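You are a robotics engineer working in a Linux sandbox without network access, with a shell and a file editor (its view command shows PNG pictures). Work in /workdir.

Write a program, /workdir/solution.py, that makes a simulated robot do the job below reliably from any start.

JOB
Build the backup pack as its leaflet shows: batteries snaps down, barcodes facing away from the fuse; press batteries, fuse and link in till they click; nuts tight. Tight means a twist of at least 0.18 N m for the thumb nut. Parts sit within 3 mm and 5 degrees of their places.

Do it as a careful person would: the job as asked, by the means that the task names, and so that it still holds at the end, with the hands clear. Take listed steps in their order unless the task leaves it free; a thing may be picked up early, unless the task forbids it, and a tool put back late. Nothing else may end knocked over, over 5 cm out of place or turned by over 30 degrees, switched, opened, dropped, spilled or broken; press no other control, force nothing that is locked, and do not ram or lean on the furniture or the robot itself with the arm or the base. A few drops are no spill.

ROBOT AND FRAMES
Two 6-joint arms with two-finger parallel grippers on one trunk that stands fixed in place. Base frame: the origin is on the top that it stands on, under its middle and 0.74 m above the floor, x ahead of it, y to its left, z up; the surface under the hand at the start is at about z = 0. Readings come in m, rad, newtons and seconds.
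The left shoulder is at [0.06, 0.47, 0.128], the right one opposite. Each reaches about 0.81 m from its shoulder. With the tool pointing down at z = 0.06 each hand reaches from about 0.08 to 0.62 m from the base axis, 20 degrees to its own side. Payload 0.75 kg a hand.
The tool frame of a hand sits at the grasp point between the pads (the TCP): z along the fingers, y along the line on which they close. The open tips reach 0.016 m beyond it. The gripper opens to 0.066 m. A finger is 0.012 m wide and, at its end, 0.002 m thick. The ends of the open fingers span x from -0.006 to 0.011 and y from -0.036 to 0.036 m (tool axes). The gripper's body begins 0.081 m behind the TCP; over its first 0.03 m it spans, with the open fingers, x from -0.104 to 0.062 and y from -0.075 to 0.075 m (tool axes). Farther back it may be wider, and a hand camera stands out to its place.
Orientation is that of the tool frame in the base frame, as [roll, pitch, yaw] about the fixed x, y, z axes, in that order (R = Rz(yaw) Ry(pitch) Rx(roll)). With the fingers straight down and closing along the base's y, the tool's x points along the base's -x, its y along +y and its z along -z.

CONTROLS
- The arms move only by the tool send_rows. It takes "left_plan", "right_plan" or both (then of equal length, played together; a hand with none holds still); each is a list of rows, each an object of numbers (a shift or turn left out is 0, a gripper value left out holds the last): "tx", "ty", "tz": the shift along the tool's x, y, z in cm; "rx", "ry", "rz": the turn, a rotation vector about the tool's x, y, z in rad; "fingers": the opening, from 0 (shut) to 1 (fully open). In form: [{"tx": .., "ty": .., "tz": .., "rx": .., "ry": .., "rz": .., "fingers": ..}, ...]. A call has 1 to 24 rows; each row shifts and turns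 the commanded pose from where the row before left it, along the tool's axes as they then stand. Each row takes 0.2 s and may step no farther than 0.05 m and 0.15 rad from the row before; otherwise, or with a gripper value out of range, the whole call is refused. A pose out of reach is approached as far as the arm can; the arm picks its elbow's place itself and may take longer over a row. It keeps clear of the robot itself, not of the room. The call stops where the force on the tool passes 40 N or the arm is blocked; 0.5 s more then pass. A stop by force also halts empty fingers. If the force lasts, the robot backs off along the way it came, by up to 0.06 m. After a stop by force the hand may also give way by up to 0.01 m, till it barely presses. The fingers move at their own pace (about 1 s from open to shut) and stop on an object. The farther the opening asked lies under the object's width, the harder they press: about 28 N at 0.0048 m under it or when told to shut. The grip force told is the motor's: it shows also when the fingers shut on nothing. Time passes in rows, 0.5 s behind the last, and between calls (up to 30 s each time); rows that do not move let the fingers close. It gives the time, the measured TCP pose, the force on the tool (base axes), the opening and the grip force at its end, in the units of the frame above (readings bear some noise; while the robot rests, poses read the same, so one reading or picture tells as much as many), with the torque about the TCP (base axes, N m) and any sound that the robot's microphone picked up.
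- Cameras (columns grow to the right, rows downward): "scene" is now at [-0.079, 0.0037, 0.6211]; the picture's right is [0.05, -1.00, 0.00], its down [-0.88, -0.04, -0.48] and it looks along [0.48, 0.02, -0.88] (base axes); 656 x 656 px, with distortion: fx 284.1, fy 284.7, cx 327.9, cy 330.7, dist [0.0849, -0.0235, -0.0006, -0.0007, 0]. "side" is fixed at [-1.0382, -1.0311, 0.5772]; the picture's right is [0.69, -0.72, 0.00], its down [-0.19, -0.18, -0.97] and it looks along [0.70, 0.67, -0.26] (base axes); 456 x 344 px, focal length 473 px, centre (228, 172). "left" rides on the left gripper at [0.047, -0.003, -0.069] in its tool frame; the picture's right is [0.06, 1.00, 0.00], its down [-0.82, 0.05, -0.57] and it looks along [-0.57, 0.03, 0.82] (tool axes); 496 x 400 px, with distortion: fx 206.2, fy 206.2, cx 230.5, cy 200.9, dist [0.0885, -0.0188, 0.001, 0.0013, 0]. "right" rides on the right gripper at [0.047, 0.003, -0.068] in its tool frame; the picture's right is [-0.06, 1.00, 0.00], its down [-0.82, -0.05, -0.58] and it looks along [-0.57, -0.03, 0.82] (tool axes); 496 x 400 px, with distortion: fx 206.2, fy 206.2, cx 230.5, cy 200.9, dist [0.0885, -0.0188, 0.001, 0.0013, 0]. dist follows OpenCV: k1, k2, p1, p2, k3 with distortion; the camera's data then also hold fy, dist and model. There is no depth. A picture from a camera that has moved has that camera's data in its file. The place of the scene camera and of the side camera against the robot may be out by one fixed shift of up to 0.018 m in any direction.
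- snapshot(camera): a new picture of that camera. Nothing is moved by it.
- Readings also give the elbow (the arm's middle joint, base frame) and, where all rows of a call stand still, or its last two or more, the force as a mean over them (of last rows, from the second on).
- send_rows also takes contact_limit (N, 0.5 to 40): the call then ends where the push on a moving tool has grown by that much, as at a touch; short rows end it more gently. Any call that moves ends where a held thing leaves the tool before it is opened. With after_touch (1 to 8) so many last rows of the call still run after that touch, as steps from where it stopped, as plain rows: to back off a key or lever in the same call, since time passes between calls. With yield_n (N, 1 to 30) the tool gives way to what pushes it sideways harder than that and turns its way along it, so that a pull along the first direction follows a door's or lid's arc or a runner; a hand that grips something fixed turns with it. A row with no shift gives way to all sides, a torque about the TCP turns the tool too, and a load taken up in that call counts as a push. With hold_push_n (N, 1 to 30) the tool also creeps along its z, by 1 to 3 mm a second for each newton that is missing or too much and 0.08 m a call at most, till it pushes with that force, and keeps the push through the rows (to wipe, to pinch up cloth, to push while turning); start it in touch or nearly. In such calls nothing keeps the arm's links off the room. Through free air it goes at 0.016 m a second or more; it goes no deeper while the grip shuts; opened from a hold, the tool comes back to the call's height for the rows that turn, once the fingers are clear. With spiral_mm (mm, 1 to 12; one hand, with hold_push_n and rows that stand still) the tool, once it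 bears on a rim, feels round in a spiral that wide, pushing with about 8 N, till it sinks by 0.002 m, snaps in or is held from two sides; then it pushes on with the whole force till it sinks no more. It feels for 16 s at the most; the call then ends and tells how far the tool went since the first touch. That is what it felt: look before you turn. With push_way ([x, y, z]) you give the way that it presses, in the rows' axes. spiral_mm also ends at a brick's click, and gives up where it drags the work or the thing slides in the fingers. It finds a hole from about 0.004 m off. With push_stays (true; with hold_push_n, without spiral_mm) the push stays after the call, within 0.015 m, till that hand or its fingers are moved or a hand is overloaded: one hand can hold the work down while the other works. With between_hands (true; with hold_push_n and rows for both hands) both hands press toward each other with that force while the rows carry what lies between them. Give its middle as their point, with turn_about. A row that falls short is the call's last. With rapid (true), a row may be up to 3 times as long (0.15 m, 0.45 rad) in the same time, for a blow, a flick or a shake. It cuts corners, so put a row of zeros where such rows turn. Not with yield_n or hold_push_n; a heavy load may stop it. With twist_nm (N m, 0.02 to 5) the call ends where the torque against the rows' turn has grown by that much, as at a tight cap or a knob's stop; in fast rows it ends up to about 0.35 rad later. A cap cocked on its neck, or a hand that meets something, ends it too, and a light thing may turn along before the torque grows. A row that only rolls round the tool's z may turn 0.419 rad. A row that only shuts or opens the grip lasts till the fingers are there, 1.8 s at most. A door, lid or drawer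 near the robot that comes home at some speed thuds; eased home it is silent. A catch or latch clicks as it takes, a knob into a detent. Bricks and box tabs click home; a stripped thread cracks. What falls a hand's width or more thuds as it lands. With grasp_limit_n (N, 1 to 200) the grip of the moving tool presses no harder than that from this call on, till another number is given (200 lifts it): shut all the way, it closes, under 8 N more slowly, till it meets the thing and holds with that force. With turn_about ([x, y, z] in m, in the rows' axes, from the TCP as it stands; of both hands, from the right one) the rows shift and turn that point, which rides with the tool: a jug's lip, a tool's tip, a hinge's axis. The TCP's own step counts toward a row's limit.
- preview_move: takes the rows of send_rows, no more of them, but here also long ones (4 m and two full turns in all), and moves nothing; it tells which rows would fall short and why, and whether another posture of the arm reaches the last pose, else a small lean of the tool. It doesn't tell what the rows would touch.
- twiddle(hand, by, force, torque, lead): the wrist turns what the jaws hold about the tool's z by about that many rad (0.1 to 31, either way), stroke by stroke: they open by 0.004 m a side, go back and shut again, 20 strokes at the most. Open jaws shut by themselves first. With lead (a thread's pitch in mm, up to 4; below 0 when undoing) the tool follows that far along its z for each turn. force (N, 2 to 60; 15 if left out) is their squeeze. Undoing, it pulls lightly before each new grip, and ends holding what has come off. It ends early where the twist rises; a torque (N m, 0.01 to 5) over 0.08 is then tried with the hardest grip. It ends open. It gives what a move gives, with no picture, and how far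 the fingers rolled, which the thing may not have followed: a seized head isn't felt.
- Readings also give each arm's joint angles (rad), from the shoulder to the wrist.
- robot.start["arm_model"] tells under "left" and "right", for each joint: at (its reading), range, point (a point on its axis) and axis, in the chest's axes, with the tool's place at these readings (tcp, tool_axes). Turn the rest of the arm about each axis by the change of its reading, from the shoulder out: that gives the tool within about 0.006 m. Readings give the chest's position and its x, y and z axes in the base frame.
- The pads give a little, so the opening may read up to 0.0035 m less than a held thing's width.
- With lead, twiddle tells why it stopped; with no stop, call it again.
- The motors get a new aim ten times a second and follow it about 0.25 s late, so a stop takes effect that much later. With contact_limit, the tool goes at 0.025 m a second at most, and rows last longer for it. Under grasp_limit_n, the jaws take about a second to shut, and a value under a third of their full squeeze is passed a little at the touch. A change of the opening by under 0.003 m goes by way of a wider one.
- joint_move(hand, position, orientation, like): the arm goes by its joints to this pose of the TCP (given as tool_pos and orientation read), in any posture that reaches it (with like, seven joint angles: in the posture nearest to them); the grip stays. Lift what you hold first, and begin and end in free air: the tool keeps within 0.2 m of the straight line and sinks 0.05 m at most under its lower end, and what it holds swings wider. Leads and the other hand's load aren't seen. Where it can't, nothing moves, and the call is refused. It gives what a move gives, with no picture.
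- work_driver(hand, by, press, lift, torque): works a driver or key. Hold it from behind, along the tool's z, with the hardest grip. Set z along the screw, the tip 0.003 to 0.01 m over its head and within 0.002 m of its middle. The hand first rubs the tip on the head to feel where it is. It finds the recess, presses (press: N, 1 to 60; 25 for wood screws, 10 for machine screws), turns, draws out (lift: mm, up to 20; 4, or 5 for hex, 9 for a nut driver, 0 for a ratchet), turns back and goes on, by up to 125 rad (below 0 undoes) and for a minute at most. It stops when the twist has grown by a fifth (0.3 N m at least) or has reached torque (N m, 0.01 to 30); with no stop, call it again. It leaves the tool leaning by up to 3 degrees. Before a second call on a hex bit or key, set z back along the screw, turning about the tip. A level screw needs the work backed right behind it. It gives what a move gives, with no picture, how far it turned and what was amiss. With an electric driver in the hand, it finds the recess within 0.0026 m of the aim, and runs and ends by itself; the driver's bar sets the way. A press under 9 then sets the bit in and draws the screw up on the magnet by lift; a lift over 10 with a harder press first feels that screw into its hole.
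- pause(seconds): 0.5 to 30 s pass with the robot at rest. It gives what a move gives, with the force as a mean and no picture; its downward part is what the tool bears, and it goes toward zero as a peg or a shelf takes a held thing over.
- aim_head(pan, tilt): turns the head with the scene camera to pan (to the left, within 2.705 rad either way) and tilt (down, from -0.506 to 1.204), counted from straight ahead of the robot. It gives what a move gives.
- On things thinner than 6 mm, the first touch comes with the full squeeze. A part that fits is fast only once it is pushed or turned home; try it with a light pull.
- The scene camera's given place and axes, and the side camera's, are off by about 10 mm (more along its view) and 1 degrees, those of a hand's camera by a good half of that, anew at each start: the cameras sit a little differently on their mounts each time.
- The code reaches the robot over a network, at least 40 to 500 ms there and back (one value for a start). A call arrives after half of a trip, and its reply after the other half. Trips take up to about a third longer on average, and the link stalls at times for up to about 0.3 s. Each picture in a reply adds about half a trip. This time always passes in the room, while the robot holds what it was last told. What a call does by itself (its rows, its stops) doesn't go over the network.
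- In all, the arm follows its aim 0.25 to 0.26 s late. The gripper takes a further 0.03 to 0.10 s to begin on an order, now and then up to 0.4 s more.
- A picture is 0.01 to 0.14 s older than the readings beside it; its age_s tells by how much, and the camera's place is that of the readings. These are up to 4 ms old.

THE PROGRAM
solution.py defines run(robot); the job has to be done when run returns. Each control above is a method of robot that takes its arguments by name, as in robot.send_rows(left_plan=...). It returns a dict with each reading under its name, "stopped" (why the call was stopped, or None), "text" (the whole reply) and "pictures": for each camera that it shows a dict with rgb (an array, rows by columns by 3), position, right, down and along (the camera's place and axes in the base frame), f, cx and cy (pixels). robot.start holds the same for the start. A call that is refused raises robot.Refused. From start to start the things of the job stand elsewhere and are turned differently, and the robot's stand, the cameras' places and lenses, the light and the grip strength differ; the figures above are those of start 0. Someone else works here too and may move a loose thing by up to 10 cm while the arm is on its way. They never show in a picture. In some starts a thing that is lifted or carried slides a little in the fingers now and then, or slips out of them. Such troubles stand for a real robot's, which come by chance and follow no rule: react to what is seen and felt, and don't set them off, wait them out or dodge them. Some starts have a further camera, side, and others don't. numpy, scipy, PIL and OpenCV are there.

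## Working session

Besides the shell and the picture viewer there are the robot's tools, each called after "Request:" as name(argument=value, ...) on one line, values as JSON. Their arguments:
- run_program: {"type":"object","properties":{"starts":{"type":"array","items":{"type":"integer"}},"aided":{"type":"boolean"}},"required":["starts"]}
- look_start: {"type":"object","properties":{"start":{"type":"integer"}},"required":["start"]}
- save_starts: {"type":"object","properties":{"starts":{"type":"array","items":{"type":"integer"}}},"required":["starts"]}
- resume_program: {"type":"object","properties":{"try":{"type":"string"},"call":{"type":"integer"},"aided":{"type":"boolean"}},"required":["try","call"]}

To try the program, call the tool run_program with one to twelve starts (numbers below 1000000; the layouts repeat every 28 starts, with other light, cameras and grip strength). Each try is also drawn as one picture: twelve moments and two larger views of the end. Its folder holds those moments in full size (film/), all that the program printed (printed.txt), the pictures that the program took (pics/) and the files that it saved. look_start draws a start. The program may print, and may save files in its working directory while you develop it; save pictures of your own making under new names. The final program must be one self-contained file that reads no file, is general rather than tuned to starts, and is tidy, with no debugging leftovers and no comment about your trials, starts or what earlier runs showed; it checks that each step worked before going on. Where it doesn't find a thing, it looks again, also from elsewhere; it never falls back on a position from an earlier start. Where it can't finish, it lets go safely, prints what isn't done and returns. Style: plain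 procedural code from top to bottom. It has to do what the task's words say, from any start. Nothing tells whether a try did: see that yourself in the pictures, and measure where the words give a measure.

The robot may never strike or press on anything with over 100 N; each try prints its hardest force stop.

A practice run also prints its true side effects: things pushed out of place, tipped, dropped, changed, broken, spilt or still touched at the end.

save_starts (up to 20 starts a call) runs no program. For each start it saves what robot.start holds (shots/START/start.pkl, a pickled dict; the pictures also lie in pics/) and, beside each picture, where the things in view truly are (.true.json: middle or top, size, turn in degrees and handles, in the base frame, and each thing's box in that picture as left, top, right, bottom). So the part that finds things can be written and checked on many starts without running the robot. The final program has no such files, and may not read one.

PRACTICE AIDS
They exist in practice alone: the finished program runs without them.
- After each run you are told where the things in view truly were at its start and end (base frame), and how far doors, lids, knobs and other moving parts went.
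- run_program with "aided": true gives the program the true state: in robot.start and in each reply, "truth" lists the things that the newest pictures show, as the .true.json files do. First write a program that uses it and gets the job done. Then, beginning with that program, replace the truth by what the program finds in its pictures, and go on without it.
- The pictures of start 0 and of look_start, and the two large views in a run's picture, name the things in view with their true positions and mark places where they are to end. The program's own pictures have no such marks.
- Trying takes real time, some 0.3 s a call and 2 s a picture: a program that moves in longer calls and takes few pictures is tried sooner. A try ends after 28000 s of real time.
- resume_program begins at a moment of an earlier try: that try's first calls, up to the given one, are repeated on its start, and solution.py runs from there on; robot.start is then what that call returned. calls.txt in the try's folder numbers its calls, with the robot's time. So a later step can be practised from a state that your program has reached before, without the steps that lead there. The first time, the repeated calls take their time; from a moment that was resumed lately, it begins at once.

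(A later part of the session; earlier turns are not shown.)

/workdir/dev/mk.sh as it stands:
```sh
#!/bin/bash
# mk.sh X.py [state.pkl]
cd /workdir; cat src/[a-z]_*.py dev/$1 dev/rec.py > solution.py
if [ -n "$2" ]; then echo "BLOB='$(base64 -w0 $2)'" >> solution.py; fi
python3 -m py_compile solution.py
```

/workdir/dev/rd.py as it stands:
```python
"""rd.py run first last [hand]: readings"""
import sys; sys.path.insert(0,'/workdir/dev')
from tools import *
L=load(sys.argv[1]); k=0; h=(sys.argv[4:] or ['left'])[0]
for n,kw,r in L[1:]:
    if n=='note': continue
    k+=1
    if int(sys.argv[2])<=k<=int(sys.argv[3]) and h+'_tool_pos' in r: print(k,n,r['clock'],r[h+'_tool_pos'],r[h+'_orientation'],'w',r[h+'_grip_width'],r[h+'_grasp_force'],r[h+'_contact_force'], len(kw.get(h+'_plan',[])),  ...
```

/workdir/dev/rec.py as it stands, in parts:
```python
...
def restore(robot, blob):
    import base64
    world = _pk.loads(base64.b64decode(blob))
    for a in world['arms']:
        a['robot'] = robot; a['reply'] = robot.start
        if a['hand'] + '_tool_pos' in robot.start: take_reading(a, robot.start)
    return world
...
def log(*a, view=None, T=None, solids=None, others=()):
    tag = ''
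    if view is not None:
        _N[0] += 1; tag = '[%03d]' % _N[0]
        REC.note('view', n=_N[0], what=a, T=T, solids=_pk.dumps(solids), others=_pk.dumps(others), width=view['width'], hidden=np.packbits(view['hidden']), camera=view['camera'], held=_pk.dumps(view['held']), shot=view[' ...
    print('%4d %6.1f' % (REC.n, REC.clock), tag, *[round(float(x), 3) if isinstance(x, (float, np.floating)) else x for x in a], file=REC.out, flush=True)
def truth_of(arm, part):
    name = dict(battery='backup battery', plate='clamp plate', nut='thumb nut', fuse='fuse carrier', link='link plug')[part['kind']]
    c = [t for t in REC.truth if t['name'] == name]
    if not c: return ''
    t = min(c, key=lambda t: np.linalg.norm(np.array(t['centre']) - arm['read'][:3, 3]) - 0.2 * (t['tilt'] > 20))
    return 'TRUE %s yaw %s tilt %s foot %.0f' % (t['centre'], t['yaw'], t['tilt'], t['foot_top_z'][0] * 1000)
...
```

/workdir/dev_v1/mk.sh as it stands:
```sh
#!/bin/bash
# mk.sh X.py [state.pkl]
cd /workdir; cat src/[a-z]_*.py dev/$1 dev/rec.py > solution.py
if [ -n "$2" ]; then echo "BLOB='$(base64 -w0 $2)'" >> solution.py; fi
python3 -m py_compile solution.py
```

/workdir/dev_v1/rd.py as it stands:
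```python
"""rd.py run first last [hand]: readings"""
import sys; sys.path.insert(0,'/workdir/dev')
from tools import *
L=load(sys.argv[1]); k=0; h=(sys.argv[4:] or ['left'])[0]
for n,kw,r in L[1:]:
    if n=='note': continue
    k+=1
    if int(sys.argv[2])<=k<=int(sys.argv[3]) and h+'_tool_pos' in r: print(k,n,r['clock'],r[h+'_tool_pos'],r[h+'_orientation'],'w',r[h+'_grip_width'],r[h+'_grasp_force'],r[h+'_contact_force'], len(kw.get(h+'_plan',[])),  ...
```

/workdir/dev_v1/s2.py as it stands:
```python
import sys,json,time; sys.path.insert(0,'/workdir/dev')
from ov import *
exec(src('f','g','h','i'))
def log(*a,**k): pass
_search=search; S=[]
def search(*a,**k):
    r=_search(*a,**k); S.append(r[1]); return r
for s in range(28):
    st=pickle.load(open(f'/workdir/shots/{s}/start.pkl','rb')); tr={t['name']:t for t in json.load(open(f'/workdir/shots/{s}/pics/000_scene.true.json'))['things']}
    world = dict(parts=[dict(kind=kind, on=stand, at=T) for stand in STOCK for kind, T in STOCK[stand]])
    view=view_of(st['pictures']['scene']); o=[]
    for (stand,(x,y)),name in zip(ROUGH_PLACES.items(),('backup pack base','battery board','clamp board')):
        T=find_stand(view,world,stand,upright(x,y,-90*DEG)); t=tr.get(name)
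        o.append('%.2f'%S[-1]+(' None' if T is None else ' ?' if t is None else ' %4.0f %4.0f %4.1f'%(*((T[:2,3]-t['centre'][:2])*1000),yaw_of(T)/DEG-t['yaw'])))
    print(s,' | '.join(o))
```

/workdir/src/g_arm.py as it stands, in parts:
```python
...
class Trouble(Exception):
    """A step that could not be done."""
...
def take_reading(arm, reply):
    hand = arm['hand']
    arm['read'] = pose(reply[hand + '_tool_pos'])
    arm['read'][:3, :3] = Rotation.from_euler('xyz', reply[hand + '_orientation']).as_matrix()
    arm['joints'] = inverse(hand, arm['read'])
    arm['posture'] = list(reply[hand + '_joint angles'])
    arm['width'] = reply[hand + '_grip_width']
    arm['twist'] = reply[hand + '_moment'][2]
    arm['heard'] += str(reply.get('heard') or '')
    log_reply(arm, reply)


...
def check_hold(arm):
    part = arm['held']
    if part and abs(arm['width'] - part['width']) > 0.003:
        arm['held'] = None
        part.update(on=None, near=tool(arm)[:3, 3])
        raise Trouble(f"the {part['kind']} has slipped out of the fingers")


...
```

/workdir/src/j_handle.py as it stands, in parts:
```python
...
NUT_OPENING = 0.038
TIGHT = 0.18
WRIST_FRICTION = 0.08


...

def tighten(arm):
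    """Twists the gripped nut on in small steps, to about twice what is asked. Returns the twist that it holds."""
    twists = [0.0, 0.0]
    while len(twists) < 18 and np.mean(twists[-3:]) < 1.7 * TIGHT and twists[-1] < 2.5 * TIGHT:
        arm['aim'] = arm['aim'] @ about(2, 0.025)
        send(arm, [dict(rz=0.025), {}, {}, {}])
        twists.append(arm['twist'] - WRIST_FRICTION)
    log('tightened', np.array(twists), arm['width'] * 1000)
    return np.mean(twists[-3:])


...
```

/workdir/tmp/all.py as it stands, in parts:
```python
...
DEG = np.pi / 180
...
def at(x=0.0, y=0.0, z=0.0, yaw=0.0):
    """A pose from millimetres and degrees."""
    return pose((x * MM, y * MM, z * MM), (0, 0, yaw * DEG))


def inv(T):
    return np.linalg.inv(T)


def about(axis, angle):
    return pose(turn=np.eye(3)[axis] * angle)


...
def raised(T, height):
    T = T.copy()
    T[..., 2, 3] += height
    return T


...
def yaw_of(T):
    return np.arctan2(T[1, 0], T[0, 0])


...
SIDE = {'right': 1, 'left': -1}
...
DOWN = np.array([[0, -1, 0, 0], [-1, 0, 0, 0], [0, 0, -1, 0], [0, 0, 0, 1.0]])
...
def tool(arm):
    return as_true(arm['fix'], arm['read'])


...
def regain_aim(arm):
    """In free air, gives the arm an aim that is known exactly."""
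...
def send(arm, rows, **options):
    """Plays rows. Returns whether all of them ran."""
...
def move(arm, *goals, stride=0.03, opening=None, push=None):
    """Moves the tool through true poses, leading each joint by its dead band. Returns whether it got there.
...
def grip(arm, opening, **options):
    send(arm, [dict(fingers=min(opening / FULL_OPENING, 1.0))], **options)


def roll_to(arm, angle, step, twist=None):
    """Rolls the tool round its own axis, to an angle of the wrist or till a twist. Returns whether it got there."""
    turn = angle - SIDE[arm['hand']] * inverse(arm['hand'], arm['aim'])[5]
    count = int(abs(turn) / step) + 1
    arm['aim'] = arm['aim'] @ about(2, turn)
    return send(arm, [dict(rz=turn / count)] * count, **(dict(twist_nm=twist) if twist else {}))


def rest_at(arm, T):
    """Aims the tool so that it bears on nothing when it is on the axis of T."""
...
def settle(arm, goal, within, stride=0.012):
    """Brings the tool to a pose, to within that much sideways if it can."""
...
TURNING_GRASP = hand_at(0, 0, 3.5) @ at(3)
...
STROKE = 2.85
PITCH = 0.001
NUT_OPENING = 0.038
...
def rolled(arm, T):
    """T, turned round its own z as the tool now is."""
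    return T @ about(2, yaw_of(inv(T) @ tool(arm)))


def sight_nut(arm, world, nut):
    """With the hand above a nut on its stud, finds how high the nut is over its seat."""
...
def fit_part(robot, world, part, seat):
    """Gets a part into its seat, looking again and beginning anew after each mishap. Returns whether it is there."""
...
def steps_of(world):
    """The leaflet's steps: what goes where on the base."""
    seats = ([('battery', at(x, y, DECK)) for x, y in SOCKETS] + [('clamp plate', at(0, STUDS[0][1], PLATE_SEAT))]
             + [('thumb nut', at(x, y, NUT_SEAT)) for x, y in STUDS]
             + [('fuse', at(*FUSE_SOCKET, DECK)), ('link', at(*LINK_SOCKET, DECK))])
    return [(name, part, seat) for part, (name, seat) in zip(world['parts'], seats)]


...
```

View /workdir/tmp/m.png

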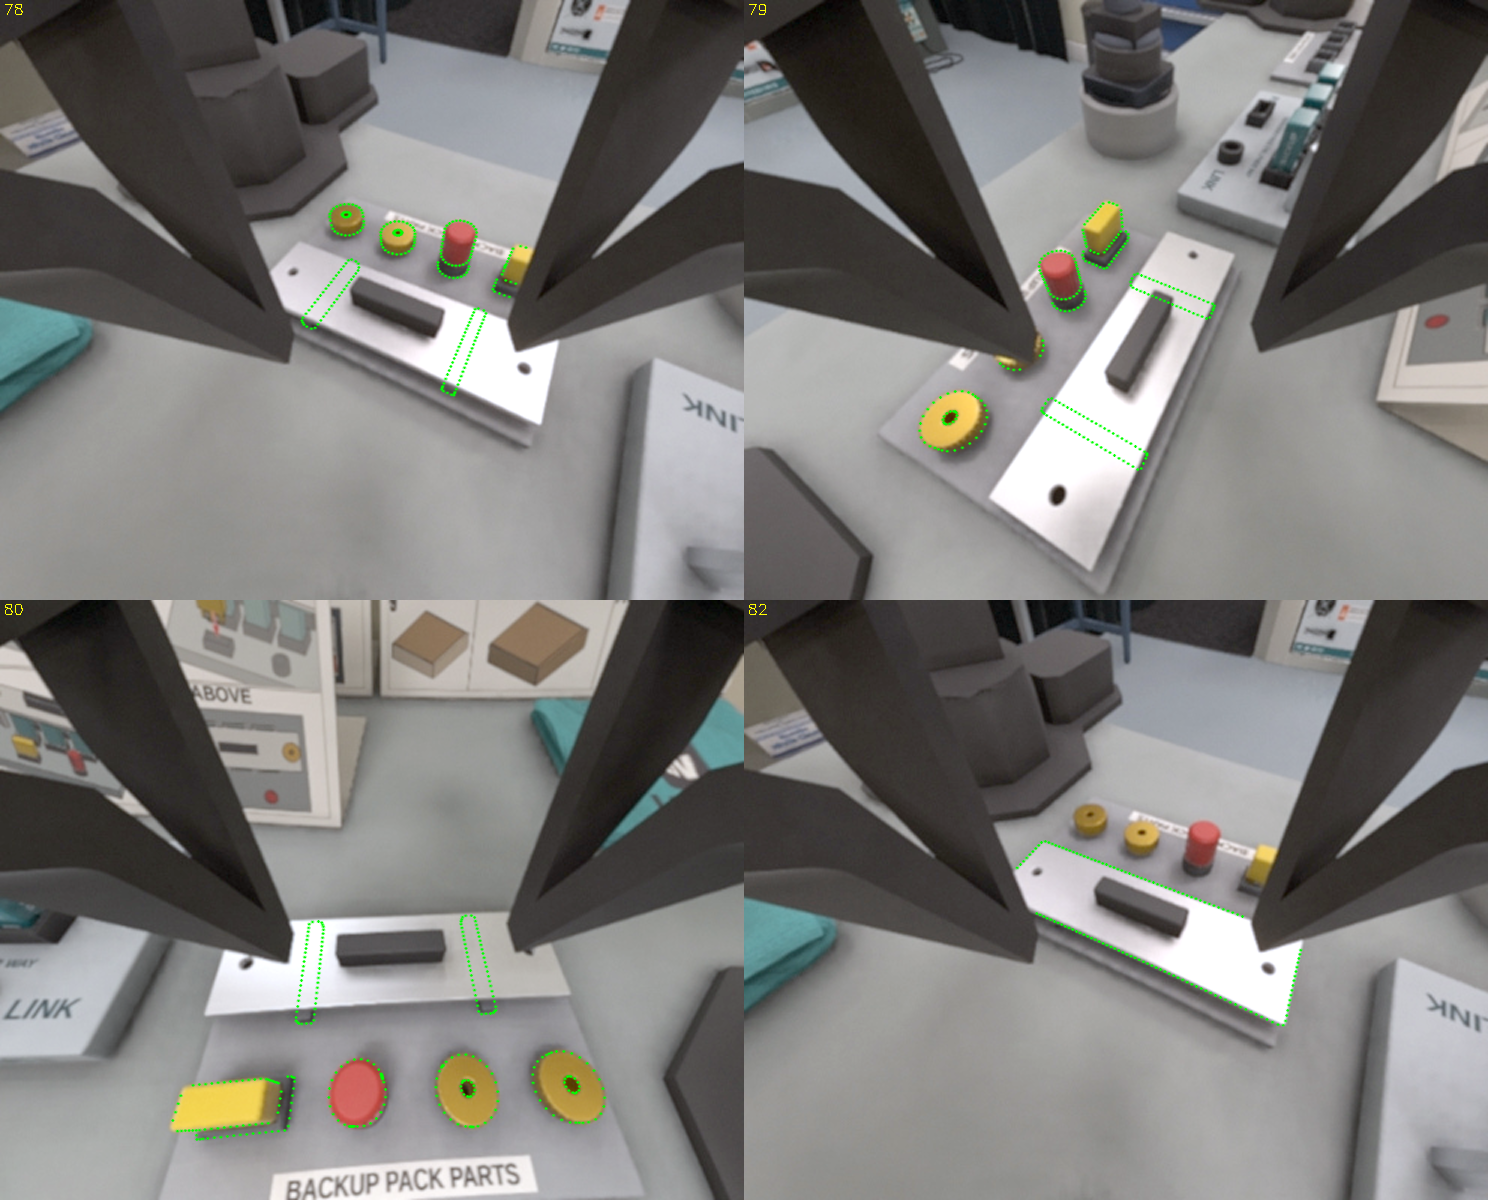

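```bash
cd /workdir; grep CHECKPOINT runs/027_start11/log.txt | tr '\n' ';'; cat > dev/xn.py <<'EOF'

def screw_down(arm, world, place):
    nut, side = arm['held'], SIDE[arm['hand']]
    seat = world['base'] @ place['at']
    axis = seat @ at(yaw=round(yaw_of(inv(seat) @ tool(arm) @ inv(DOWN)) / DEG)) @ TURNING_GRASP
    height = (tool(arm) @ nut['at'] - seat)[2, 3]
    arm['held'] = None
    rest_at(arm, tool(arm))
    def look():
        move(arm, raised(rolled(arm, axis), height + 0.022), stride=0.01, push=0)
        regain_aim(arm)
        move(arm, raised(axis, height + 0.02), stride=0.01)
        nut['at'] = raised(place['at'], height)
        h = max(sight_nut(arm, world, nut), 0)
        settle(arm, raised(axis, h + 0.013), 0.0015, stride=0.006)
        return h
    def down():
        move(arm, raised(rolled(arm, axis), height - 0.001), stride=0.006, push=0)
        rest_at(arm, raised(axis, height - 0.001))
    snug = False
    for stroke in range(20):
        nut.update(on='base', at=raised(place['at'], height))
        nearly = height < 0.0008
        grip(arm, 0, grasp_limit_n=200 if nearly else 10)
        begin = side * arm['joints'][5]
        if nearly:
            prof = []
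            while side * arm['joints'][5] < STROKE and not snug:
                d = 0.2 if arm['twist'] < 0.1 else 0.06
                arm['aim'] = arm['aim'] @ about(2, d); send(arm, [dict(rz=d / 2), dict(rz=d / 2), {}, {}])
                prof.append((round((side * arm['joints'][5] - begin) / DEG), arm['twist']))
                snug = sum(p[1] > 0.2 for p in prof) >= 4 or (max(p[1] for p in prof) > 0.2 and prof[-1][1] < 0.05)
            log('profile', prof)
        else:
            roll_to(arm, STROKE, 0.41, 0.12)
        height = max(height - PITCH * (side * arm['joints'][5] - begin) / (2 * np.pi), 0)
        grip(arm, NUT_OPENING, grasp_limit_n=200)
        if snug: break
        if stroke == 1 or not arm['aim known']: height = look()
        roll_to(arm, -STROKE, 0.41); down()
    for twist, step in ((0.35, 0.1), (0.4, 0.1), (0.45, 0.1), (0.4, 0.05), (0.5, 0.1), (0.5, 0.2), (0.6, 0.2)):
        height = look(); roll_to(arm, -0.5, 0.41); down()
        grip(arm, 0, grasp_limit_n=200); begin = side * arm['joints'][5]; t0 = arm['twist']
        free = roll_to(arm, begin + 1.5, step, twist)
        log('twist', twist, step, 'free', free, side * arm['joints'][5] - begin, t0, arm['twist'], arm['width'] * 1000, (tool(arm) - axis)[:3, 3] * 1000, arm['heard'])
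        grip(arm, NUT_OPENING)
    look()

def run(robot):
    world = restore(robot, BLOB)
    fit_part(robot, world, *steps_of(world)[7][1:])
EOF
dev/mk.sh xn.py runs/027_start11/state_step7.pkl
```

```text
  22   38.2  CHECKPOINT ready cpu 8;  43   80.8  CHECKPOINT step1 cpu 12;  61  112.8  CHECKPOINT step2 cpu 14;  77  139.8  CHECKPOINT step3 cpu 16;  94  170.5  CHECKPOINT step4 cpu 19; 119  227.8  CHECKPOINT step5 cpu 29; 137  266.4  CHECKPOINT step6 cpu 31; 160  305.7  CHECKPOINT step7 cpu 35;1194 2004.6  CHECKPOINT step8 cpu 86;1383 2374.3  CHECKPOINT step9 cpu 110;1406 2423.8  CHECKPOINT step10 cpu 115;1423 2455.5  CHECKPOINT step11 cpu 120;
```

Request:
resume_program(try="027_start11", call=160, aided=true)

```text
start 11: the program ran to its end; ended at 632 s after 179 calls; force stops 0; side effects: none; picture: runs/028_start11/film.png
truly, at the start (base frame, m): backup pack base middle [0.165, 0.055, 0.043], turned -93.0 degrees; clamp plate middle [0.172, -0.235, 0.028], turned -90.0 degrees; backup battery middle [0.184, 0.366, 0.032], turned -85.0 degrees; backup battery middle [0.19, 0.306, 0.032], turned 95.0 degrees; backup battery middle [0.195, 0.247, 0.032], turned -85.0 degrees; backup battery middle [0.129, 0.361, 0.032], turned 95.0 degrees; backup battery middle [0.135, 0.301, 0.032], turned -85.0 degrees; backup battery middle [0.141, 0.242, 0.032], turned -85.0 degrees; thumb nut middle [0.107, -0.266, 0.016], turned 90.0 degrees; thumb nut middle [0.108, -0.313, 0.016], turned 90.0 degrees; fuse carrier middle [0.106, -0.166, 0.025], turned -90.0 degrees; link plug middle [0.107, -0.218, 0.027], turned 90.0 degrees; teal t-shirt middle [0.365, -0.481, 0.011], its own corners (two of the hem, then the upper outer ends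) [[0.485, -0.457, 0.013], [0.483, -0.522, 0.009], [0.397, -0.551, 0.009], [0.398, -0.408, 0.011]], the middle of its top edge [0.49, -0.478, 0.008], 28% lying open; yellow t-shirt middle [0.315, 0.519, 0.011], its own corners (two of the hem, then the upper outer ends) [[0.435, 0.543, 0.013], [0.433, 0.478, 0.009], [0.347, 0.449, 0.009], [0.348, 0.592, 0.011]], the middle of its top edge [0.44, 0.522, 0.008], 27% lying open; box leaflet middle [0.621, -0.412, 0.133], turned -90.0 degrees; battery board middle [0.155, 0.303, 0.011], turned -85.0 degrees
truly, at the end (base frame, m): backup pack base middle [0.166, 0.054, 0.043], turned -93.0 degrees; clamp plate middle [0.186, 0.054, 0.082], turned -93.0 degrees; backup battery middle [0.21, 0.095, 0.045], turned -93.0 degrees; backup battery middle [0.207, 0.051, 0.045], turned -94.0 degrees; backup battery middle [0.167, 0.097, 0.045], turned -93.0 degrees; backup battery middle [0.165, 0.054, 0.045], turned -93.0 degrees; backup battery middle [0.162, 0.01, 0.045], turned -93.0 degrees; thumb nut middle [0.181, -0.029, 0.082], turned -89.0 degrees; thumb nut middle [0.108, -0.313, 0.016], turned 90.0 degrees; fuse carrier middle [0.106, -0.166, 0.025], turned -90.0 degrees; link plug middle [0.107, -0.218, 0.027], turned 90.0 degrees; battery board middle [0.155, 0.303, 0.011], turned -85.0 degrees; backup pack leaflet middle [0.387, 0.027, 0.133], turned -96.0 degrees; clamp board middle [0.139, -0.236, 0.009], turned -90.0 degrees; yellow t-shirt middle [0.315, 0.519, 0.011], its own corners (two of the hem, then the upper outer ends) [[0.435, 0.543, 0.013], [0.433, 0.478, 0.009], [0.347, 0.449, 0.009], [0.348, 0.592, 0.011]], the middle of its top edge [0.44, 0.522, 0.008], 27% lying open; vacuum head leaflet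 middle [0.621, 0.02, 0.133], turned -90.0 degrees
```

```bash
cd /workdir; grep -E "profile|twist|nut at|TROUBLE" runs/028_start11/log.txt | cut -c1-900
```

```text
  28  357.6  nut at [82.08 20.03 79.57] TRUE [0.181, -0.027, 0.087] yaw -61.0 tilt 0 foot 80
  95  486.6  profile [(11, 0.03), (22, 0.06), (34, 0.07), (45, 0.09), (57, 0.07), (68, 0.04), (80, 0.03), (91, 0.06), (103, 0.04), (114, 0.06), (125, 0.02), (137, 0.03), (149, 0.05), (160, 0.03), (171, 0.06), (183, 0.06), (194, -0.01), (206, 0.06), (217, 0.11), (221, 0.09), (232, 0.12), (235, 0.14), (239, 0.19), (242, 0.25), (246, 0.19), (249, 0.23), (253, 0.2), (256, 0.19), (260, 0.06), (271, 0.21), (274, 0.09), (286, 0.27)]
 100  493.2  nut at [82.03 19.96 74.67] TRUE [0.181, -0.029, 0.082] yaw -79.0 tilt 0 foot 75
 106  506.3  twist 0.35 0.1 free False 0.807 0.0 -0.19 24.8 [-2.36 -3.56  0.17] 
 111  513.3  nut at [82.03 20.03 74.62] TRUE [0.181, -0.029, 0.082] yaw -82.0 tilt 0 foot 75
 117  526.6  twist 0.4 0.1 free False 1.311 -0.01 -0.27 23.2 [-7.28 -3.5  -1.81] 
 122  532.7  nut at [82.04 20.01 74.66] TRUE [0.181, -0.029, 0.082] yaw -85.0 tilt 0 foot 75
 128  545.8  twist 0.45 0.1 free True 1.489 0.03 0.29 24.9 [-2.25 -0.81 -0.45] 
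 133  551.4  nut at [82.03 19.98 74.74] TRUE [0.181, -0.029, 0.082] yaw -86.0 tilt 0 foot 75
 140  569.9  twist 0.4 0.05 free True 1.485 0.04 0.27 24.7 [-2.64 -0.77 -0.9 ] 
 145  575.7  nut at [82.03 19.98 74.67] TRUE [0.181, -0.029, 0.082] yaw -87.0 tilt 0 foot 75
 151  588.9  twist 0.5 0.1 free True 1.486 0.03 0.26 24.7 [-2.54 -1.27 -0.08] 
 156  594.6  nut at [82.03 19.98 74.71] TRUE [0.181, -0.029, 0.082] yaw -87.0 tilt 0 foot 75
 162  606.1  twist 0.5 0.2 free True 1.492 0.03 -0.17 22.0 [-9.15 -2.53 -0.64] 
 167  611.8  nut at [82.03 20.02 74.68] TRUE [0.181, -0.029, 0.082] yaw -88.0 tilt 0 foot 75
 173  623.7  twist 0.6 0.2 free True 1.493 0.05 -0.17 22.5 [-9.17 -2.36 -0.84] 
 178  629.4  nut at [82.03 20.02 74.67] TRUE [0.181, -0.029, 0.082] yaw -89.0 tilt 0 foot 75
```

```bash
cd /workdir; grep CHECKPOINT runs/027_start20/log.txt | tr '\n' ';'; python3 - <<'EOF'
s=open('dev/xn.py').read()
a=s.index("            while side * arm['joints'][5] < STROKE"); b=s.index("            log('profile', prof)")
s=s[:a]+'''            while side * arm['joints'][5] < STROKE and not snug:
                d = 0.2 if max([0] + [p[2] for p in prof]) < 0.1 else 0.05
                arm['aim'] = arm['aim'] @ about(2, d); send(arm, [dict(rz=d / 2), dict(rz=d / 2), {}, {}])
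                arm['robot'].snapshot(camera=arm['hand'])
                prof.append((round((side * arm['joints'][5] - begin) / DEG), truth_of(arm, nut).split()[5:6], arm['twist']))
                snug = sum(p[2] > 0.19 for p in prof) >= 14 or sum(p[2] > 0.19 for p in prof[:-22]) > 0
            prof = ' '.join('%d:%s:%.2f' % (a, b[0][:-2] if b else '?', c) for a, b, c in prof)
'''+s[b:]
s=s.replace("((0.35, 0.1), (0.4, 0.1), (0.45, 0.1), (0.4, 0.05), (0.5, 0.1), (0.5, 0.2), (0.6, 0.2))","((0.4, 0.1), (0.5, 0.1))").replace("height < 0.0008","height < 0.0012")
open('dev/xn.py','w').write(s)
EOF
dev/mk.sh xn.py runs/027_start20/state_step7.pkl
```

```text
  22   37.5  CHECKPOINT ready cpu 8;  45   82.7  CHECKPOINT step1 cpu 13;  62  111.2  CHECKPOINT step2 cpu 16;  98  184.1  CHECKPOINT step3 cpu 26; 115  214.8  CHECKPOINT step4 cpu 29; 137  258.6  CHECKPOINT step5 cpu 38; 154  299.5  CHECKPOINT step6 cpu 40; 172  330.6  CHECKPOINT step7 cpu 42; 267  517.8  CHECKPOINT step8 cpu 48; 386  759.6  CHECKPOINT step9 cpu 67; 408  799.7  CHECKPOINT step10 cpu 73; 423  828.5  CHECKPOINT step11 cpu 78;
```

Request:
resume_program(try="027_start20", call=172, aided=true)

```text
start 20: the program ran to its end; ended at 587 s after 171 calls; force stops 0; side effects: none; picture: runs/029_start20/film.png
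truly, at the start (base frame, m): backup pack base middle [0.15, 0.049, 0.043], turned -98.0 degrees; clamp plate middle [0.167, -0.241, 0.028], turned -88.0 degrees; backup battery middle [0.194, 0.366, 0.032], turned -92.0 degrees; backup battery middle [0.192, 0.306, 0.032], turned 88.0 degrees; backup battery middle [0.189, 0.246, 0.032], turned -92.0 degrees; backup battery middle [0.139, 0.368, 0.032], turned 88.0 degrees; backup battery middle [0.137, 0.308, 0.032], turned -92.0 degrees; backup battery middle [0.134, 0.248, 0.032], turned -92.0 degrees; thumb nut middle [0.103, -0.273, 0.016], turned 92.0 degrees; thumb nut middle [0.104, -0.32, 0.016], turned 92.0 degrees; fuse carrier middle [0.1, -0.173, 0.025], turned -88.0 degrees; link plug middle [0.101, -0.225, 0.027], turned 92.0 degrees; teal t-shirt middle [0.365, -0.481, 0.011], its own corners (two of the hem, then the upper outer ends) [[0.485, -0.457, 0.013], [0.483, -0.522, 0.009], [0.397, -0.551, 0.009], [0.398, -0.408, 0.011]], the middle of its top edge [0.49, -0.478, 0.008], 28% lying open; yellow t-shirt middle [0.315, 0.519, 0.011], its own corners (two of the hem, then the upper outer ends) [[0.435, 0.543, 0.013], [0.433, 0.478, 0.009], [0.347, 0.449, 0.009], [0.348, 0.592, 0.011]], the middle of its top edge [0.44, 0.522, 0.008], 27% lying open; box leaflet middle [0.621, -0.412, 0.133], turned -90.0 degrees; battery board middle [0.157, 0.308, 0.011], turned -92.0 degrees
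truly, at the end (base frame, m): backup pack base middle [0.149, 0.048, 0.043], turned -98.0 degrees; clamp plate middle [0.169, 0.046, 0.082], turned -99.0 degrees; backup battery middle [0.196, 0.085, 0.045], turned -99.0 degrees; backup battery middle [0.19, 0.042, 0.045], turned -99.0 degrees; backup battery middle [0.184, -0.002, 0.045], turned -99.0 degrees; backup battery middle [0.155, 0.091, 0.046], turned -98.0 degrees; backup battery middle [0.149, 0.048, 0.045], turned -98.0 degrees; backup battery middle [0.142, 0.004, 0.045], turned -97.0 degrees; thumb nut middle [0.157, -0.036, 0.082], turned -107.0 degrees; thumb nut middle [0.104, -0.32, 0.016], turned 92.0 degrees; fuse carrier middle [0.1, -0.173, 0.025], turned -88.0 degrees; link plug middle [0.101, -0.225, 0.027], turned 92.0 degrees; battery board middle [0.157, 0.308, 0.011], turned -92.0 degrees; backup pack leaflet middle [0.369, 0.033, 0.133], turned -93.0 degrees; clamp board middle [0.134, -0.242, 0.009], turned -88.0 degrees; yellow t-shirt middle [0.315, 0.519, 0.011], its own corners (two of the hem, then the upper outer ends) [[0.435, 0.543, 0.013], [0.433, 0.478, 0.009], [0.347, 0.449, 0.009], [0.348, 0.592, 0.011]], the middle of its top edge [0.44, 0.522, 0.008], 27% lying open
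```

```bash
cd /workdir; grep -E "profile|twist|nut at|TROUBLE" runs/029_start20/log.txt | cut -c1-1200; grep -E "stroke False|nut at" runs/027_start20/log.txt | head -5 | cut -c1-150
```

```text
  31  387.0  nut at [82.04 20.03 80.72] TRUE [0.157, -0.036, 0.088] yaw -50.0 tilt 0 foot 80
 140  536.9  profile 11:154:0.04 23:142:0.01 34:131:-0.02 46:120:0.01 57:109:0.06 69:97:0.07 80:86:0.05 91:75:0.08 103:63:0.04 115:52:0.06 126:41:0.01 137:30:0.05 148:18:0.03 160:7:0.04 171:-4:0.06 183:-13:0.02 194:-25:0.04 206:-36:0.03 217:-47:0.04 229:-59:0.06 240:-69:0.05 252:-79:0.16 254:-81:0.22 257:-83:0.20 260:-85:0.23 263:-87:0.23 266:-89:0.23 268:-91:0.39 271:-92:0.32 274:-93:0.27 277:-94:0.30 280:-94:0.27 283:-95:0.18 285:-95:0.48 288:-97:0.42 291:-100:0.46 294:-102:0.54
 145  543.7  nut at [82.   20.08 75.06] TRUE [0.157, -0.036, 0.082] yaw -102.0 tilt 0 foot 75
 151  553.3  twist 0.4 0.1 free False 0.179 -0.04 0.02 24.5 [0.02 0.71 0.19] 
 156  561.2  nut at [81.99 20.08 74.92] TRUE [0.157, -0.036, 0.082] yaw -102.0 tilt 0 foot 75
 165  576.5  twist 0.5 0.1 free False 0.515 -0.04 -0.07 24.5 [-0.98 -4.44 -0.79] 
 170  583.9  nut at [81.99 20.1  74.87] TRUE [0.157, -0.036, 0.082] yaw -107.0 tilt 0 foot 75
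 198  380.8  nut at [82.05 20.02 80.03] TRUE [0.159, -0.035, 0.087] yaw -61.0 tilt 0 foot 80
 237  473.5  stroke False 3.589 0 [-0.63  0.39  0.35] 24.1 -0.17
 242  479.8  nut at [82.02 20.03 75.03] TRUE [0.159, -0.035, 0.082] yaw -30.0 tilt 0 foot 75
 262  512.1  stroke False 0.383 0 [-2.58  1.4  -0.5 ] 25.0 0.3
 267  517.8  nut at [82.   20.08 74.83] TRUE [0.158, -0.035, 0.082] yaw -40.0 tilt 0 foot 75
```

```bash
cd /workdir; python3 - <<'EOF'
def sub(p,a,b,n=1):
    s=open(p).read(); assert s.count(a)>=1,(p,a); open(p,'w').write(s.replace(a,b))
sub('src/g_arm.py',"""    arm['twist'] = reply[hand + '_moment'][2]
""","")
sub('src/j_handle.py','TIGHT = 0.18\nWRIST_FRICTION = 0.08\n','# Well above the 0.18 N m that count as tight.\nTIGHTENING_TWIST = 0.3\n')
p='src/j_handle.py'; s=open(p).read()
a=s.index('def tighten(')
s=s[:a]+'''def screw_down(arm, world, place):
    """Runs the held nut down its stud with a light grip, and tightens it slowly with the full one.

    It is tight once the twist has stopped two strokes in a row, and it is seen to lie on the plate.
    """
    nut, side = arm['held'], SIDE[arm['hand']]
    seat = world['base'] @ place['at']
    axis = seat @ at(yaw=round(yaw_of(inv(seat) @ tool(arm) @ inv(DOWN)) / DEG)) @ TURNING_GRASP
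    height = (tool(arm) @ nut['at'] - seat)[2, 3]
    arm['held'], stops = None, 0
    rest_at(arm, tool(arm))
    for stroke in range(18):
        nut.update(on='base', at=raised(place['at'], height))
        nearly = height < 0.0019
        grip(arm, 0, grasp_limit_n=200 if nearly else 10)
        gripped, begin = arm['width'] > 0.022, side * arm['joints'][5]
        free = gripped and roll_to(arm, STROKE, *((0.1, TIGHTENING_TWIST) if nearly else (0.41, 0.12)))
        height = max(height - PITCH * (side * arm['joints'][5] - begin) / (2 * np.pi), 0)
        stops = stops + 1 if gripped and nearly and not free else 0
        log('stroke', free, side * arm['joints'][5] - begin, height * 1000, (tool(arm) - axis)[:3, 3] * 1000, arm['width'] * 1000, arm['reply'][arm['hand'] + '_moment'][2])
        grip(arm, NUT_OPENING, grasp_limit_n=200)
        if not free or not arm['aim known'] or stroke == 1:
            move(arm, raised(rolled(arm, axis), height + 0.022), stride=0.01, push=0)
            regain_aim(arm)
            move(arm, raised(axis, height + 0.02), stride=0.01)
            nut['at'] = raised(place['at'], height)
            height = max(sight_nut(arm, world, nut), 0)
            if stops >= 2 and height < 0.0015:
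                return
            settle(arm, raised(axis, height + 0.013), 0.0015, stride=0.006)
        if not stops or side * arm['joints'][5] > STROKE - 1.5:
            roll_to(arm, 0 if stops else -STROKE, 0.41)
        move(arm, raised(rolled(arm, axis), height - 0.001), stride=0.006, push=0)
        rest_at(arm, raised(axis, height - 0.001))
    raise Trouble('the nut is not tight')
'''
open(p,'w').write(s)
sub('src/g_arm.py',"""        part.update(on=None, near=tool(arm)[:3, 3])
        raise Trouble(f"the {part['kind']} has slipped""","""        part.update(on=None, near=tool(arm)[:3, 3])
        grip(arm, part['opening'])
        raise Trouble(f"the {part['kind']} has slipped""")
EOF
cat dev/s2.py | head -60; ls dev
```

```text
from tools import *
import tools
ROUGH={'base': (0.16, 0.0), 'battery board': (0.16, 0.28), 'parts board': (0.16, -0.24),'leaflet':(0.29,0.05)}
_search=search; S=[]
def search(*a,**k):
    r=_search(*a,**k); S.append(r[1]); return r
tools.search=search
for s in range(28):
    st=pickle.load(open(f'/workdir/shots/{s}/start.pkl','rb')); tr={t['name']:t for t in json.load(open(f'/workdir/shots/{s}/pics/000_scene.true.json'))['things']}
    world = fresh_world()
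    view=view_of(st['pictures']['scene']); o=[]; t0=time.time()
    for stand,(x,y) in ROUGH.items():
        if len(sys.argv)>1 and stand not in sys.argv: continue
        T=find_stand(view,world,stand,pose((x,y,0),(0,0,-90*DEG)),0.13); t=tr.get(NAMES[stand])
        if T is not None and stand=='leaflet': T=T@at(0,96.5)
        o.append('%.2f'%S[-1]+(' None' if T is None else ' ?' if t is None else ' %4.0f %4.0f %4.1f'%(*((T[:2,3]-t['centre'][:2])*1000),yaw_of(T)/DEG-t['yaw'])))
    print(s,' | '.join(o),'%.1fs'%(time.time()-t0))
b1.py
b2.py
b3.py
b4.py
b5.py
c1.py
e1.py
f1.py
f2.py
h1.py
h2.py
h3.py
h4.py
h5.py
k1.py
k2.py
kin0.py
mk.sh
mont.py
none.py
ov.py
p1.py
p2.py
p3.py
p4.py
prep.py
rd.py
rec.py
s1.py
s2.py
t1.py
t2.py
t3.py
tools.py
u1.py
x1.py
x10.py
x11.py
x12.py
x13.py
x14.py
x2.py
x3.py
x4.py
x5.py
x6.py
x7.py
x8.py
x9.py
xn.py
zoom.py
```

```bash
cd /workdir; grep -B8 -A42 "TROUBLE the battery has slipped" runs/027_start26/log.txt | grep -v -E "sight |settle|stand " | cut -c1-220; cd dev; python3 rd.py 27_26 25 32 left | cut -c1-200
```

```text
  27   45.5 [016] part battery 0.916 32 0.886 [-0.26  0.08  0.02  0.09 -0.05 -0.17]
  29   47.7 [018] part battery 0.913 40 0.9 [ 0.    0.01  0.02  0.14 -0.03 -0.03]
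  29   47.7  barcode -0.37 [0.23 0.28] 0.797
  31   51.0  at grasp [-0.61  0.08 -0.41 -0.14 -0.03  0.33] [-0.1 -1.   1. ]
  32   52.0  gripped 25.1 [-0.49 -0.11  0.49 -0.03 -0.02  0.27] [-0.9 -0.4  4.1]
  34   56.0   > send_rows ['heard: thud', 'stopped in row 10 (left hand): the held thing left the tool; the commanded pose is now the measured one']
  34   56.0  TROUBLE the battery has slipped out of the fingers
  38   63.1 [023] spots [array([200., 293.,  25.])]
  47   87.3 [028] locate battery 4 [(0.91, 0.83, 61), (0.91, 0.83, 61), (0.91, 0.83, 61), (0.88, 0.81, 61), (0.88, 0.81, 61), (0.88, 0.81, 61), (0.84, 0.72, 118), (0.84, 0.72, 118)]
  47   87.3  barcode -0.505 [0.24 0.3 ] 0.821
  47   87.3  barcode -0.285 [0.22 0.27] 0.841
  47   87.3  barcode 0.432 [0.  0.4] 0.007
  47   87.3  FOUND battery battery board [199.35 286.34  31.91] [-0.1   0.87  0.48] TRUE [0.191, 0.31, 0.032] yaw 95.0 tilt 61 foot 8
  47   87.3  plan battery left total 10.535 first 10.535 base SEAT [ 0.  41.1 22. ] w 16.9 26.9 tip [ 1.5 -0.  30.4] lean 31.058 30.0
  50   98.7 [030] part battery 0.994 44 0.851 [ 0.44 -0.24 -0.01 -0.05  0.16  1.51]
  52  101.5 [032] part battery 0.867 52 0.858 [-0.14  0.04  0.01 -0.16  0.21 -0.28]
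  54  103.2 [034] part battery 0.857 50 0.867 [-0.04  0.12 -0.01 -0.07  0.08  0.02]
  56  106.8  at grasp [-0.49  0.37 -0.13  0.04  0.17  0.25] [ 0.4 -0.8  1.3]
  57  107.8  gripped 16.1 [ 0.21  1.13  0.04 -0.04  0.07  0.4 ] [0.9 0.8 0.3]
  61  116.3 [035] held battery 0.98 27 [ 0.37  0.02  0.02 -0.   -0.01  0.03]
  63  118.7 [037] held battery 0.961 26 [ 0.38  0.01  0.01 -0.   -0.01  0.02]
  65  120.5 [039] held battery 0.962 25 [ 0.33  0.04  0.01  0.01 -0.    0.01]
  67  124.1  entered battery [-0.21  1.22  8.75  0.27 -0.05 -0.09] [-1.8  2.7  4.5] TRUE [0.204, 0.034, 0.055] yaw -94.0 tilt 0 foot 31
  68  126.3   > send_rows ['heard: snap']
  68  126.3  pressed 13 [-0.06  1.73 -1.23  0.28 -0.16 -0.1 ] [-1.7  4.3 15.4] snap
  72  129.9 [042] part battery 0.995 37 0.861 [-0.01 -0.1  -0.01  0.03 -0.01 -0.09]
  72  129.9  SEATED battery [ 0.08 -0.01 -0.01  0.    0.03 -0.09] TRUE [0.204, 0.033, 0.045] yaw -94.0 tilt 0 foot 21
  72  129.9  CHECKPOINT step1 cpu 23
  74  134.4 [044] part battery 0.98 32 0.863 [ 0.06 -0.02 -0.   -0.    0.01  0.03]
  74  134.4  barcode -0.474 [0.32 0.32] 0.994
  74  134.4 [045] part battery 0.815 41 0.846 [-0.14  0.06 -0.01  0.03  0.16 -0.27]
25 send_rows 44.0 [0.1809, 0.3027, 0.1229] [-3.133, 0.082, 0.525] w 0.0357 0.0 [-0.8, 0.6, 0.2] 24  
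26 send_rows 45.5 [0.1836, 0.3028, 0.123] [3.114, 0.077, 0.155] w 0.0357 0.1 [-0.7, 0.0, -0.6] 4  
28 send_rows 47.7 [0.1811, 0.304, 0.0894] [3.121, 0.077, 0.157] w 0.0357 0.1 [0.0, 0.0, 0.9] 5  
30 send_rows 49.5 [0.1823, 0.3052, 0.0764] [3.122, 0.071, 0.172] w 0.0357 0.0 [-0.6, 0.4, 1.9] 3  
31 send_rows 51.0 [0.1817, 0.3047, 0.0558] [3.119, 0.073, 0.16] w 0.0357 0.1 [-0.1, -1.0, 1.0] 4  
32 send_rows 52.0 [0.1818, 0.3049, 0.0549] [3.121, 0.073, 0.161] w 0.0251 26.8 [-0.9, -0.4, 4.1] 1  
```

```bash
cd /workdir; ls; ls src dev; wc -l src/*; cat dev/mk.sh
```

```text
__pycache__
dev
dev_v1
pics
runs
shots
solution.py
src
src_v1
start0
tmp
dev:
b1.py
b2.py
b3.py
b4.py
b5.py
c1.py
e1.py
f1.py
f2.py
h1.py
h2.py
h3.py
h4.py
h5.py
k1.py
k2.py
kin0.py
mk.sh
mont.py
none.py
ov.py
p1.py
p2.py
p3.py
p4.py
prep.py
rd.py
rec.py
s1.py
s2.py
t1.py
t2.py
t3.py
tools.py
u1.py
x1.py
x10.py
x11.py
x12.py
x13.py
x14.py
x2.py
x3.py
x4.py
x5.py
x6.py
x7.py
x8.py
x9.py
xn.py
zoom.py

src:
a_head.py
b_solid.py
c_models.py
d_vision.py
e_fingers.py
f_loose.py
g_arm.py
h_look.py
i_plan.py
j_handle.py
k_job.py
   72 src/a_head.py
   82 src/b_solid.py
   50 src/c_models.py
  220 src/d_vision.py
   58 src/e_fingers.py
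  139 src/f_loose.py
  284 src/g_arm.py
  167 src/h_look.py
  188 src/i_plan.py
  299 src/j_handle.py
  242 src/k_job.py
 1801 total
#!/bin/bash
# mk.sh X.py [state.pkl]
cd /workdir; cat src/[a-z]_*.py dev/$1 dev/rec.py > solution.py
if [ -n "$2" ]; then echo "BLOB='$(base64 -w0 $2)'" >> solution.py; fi
python3 -m py_compile solution.py
```

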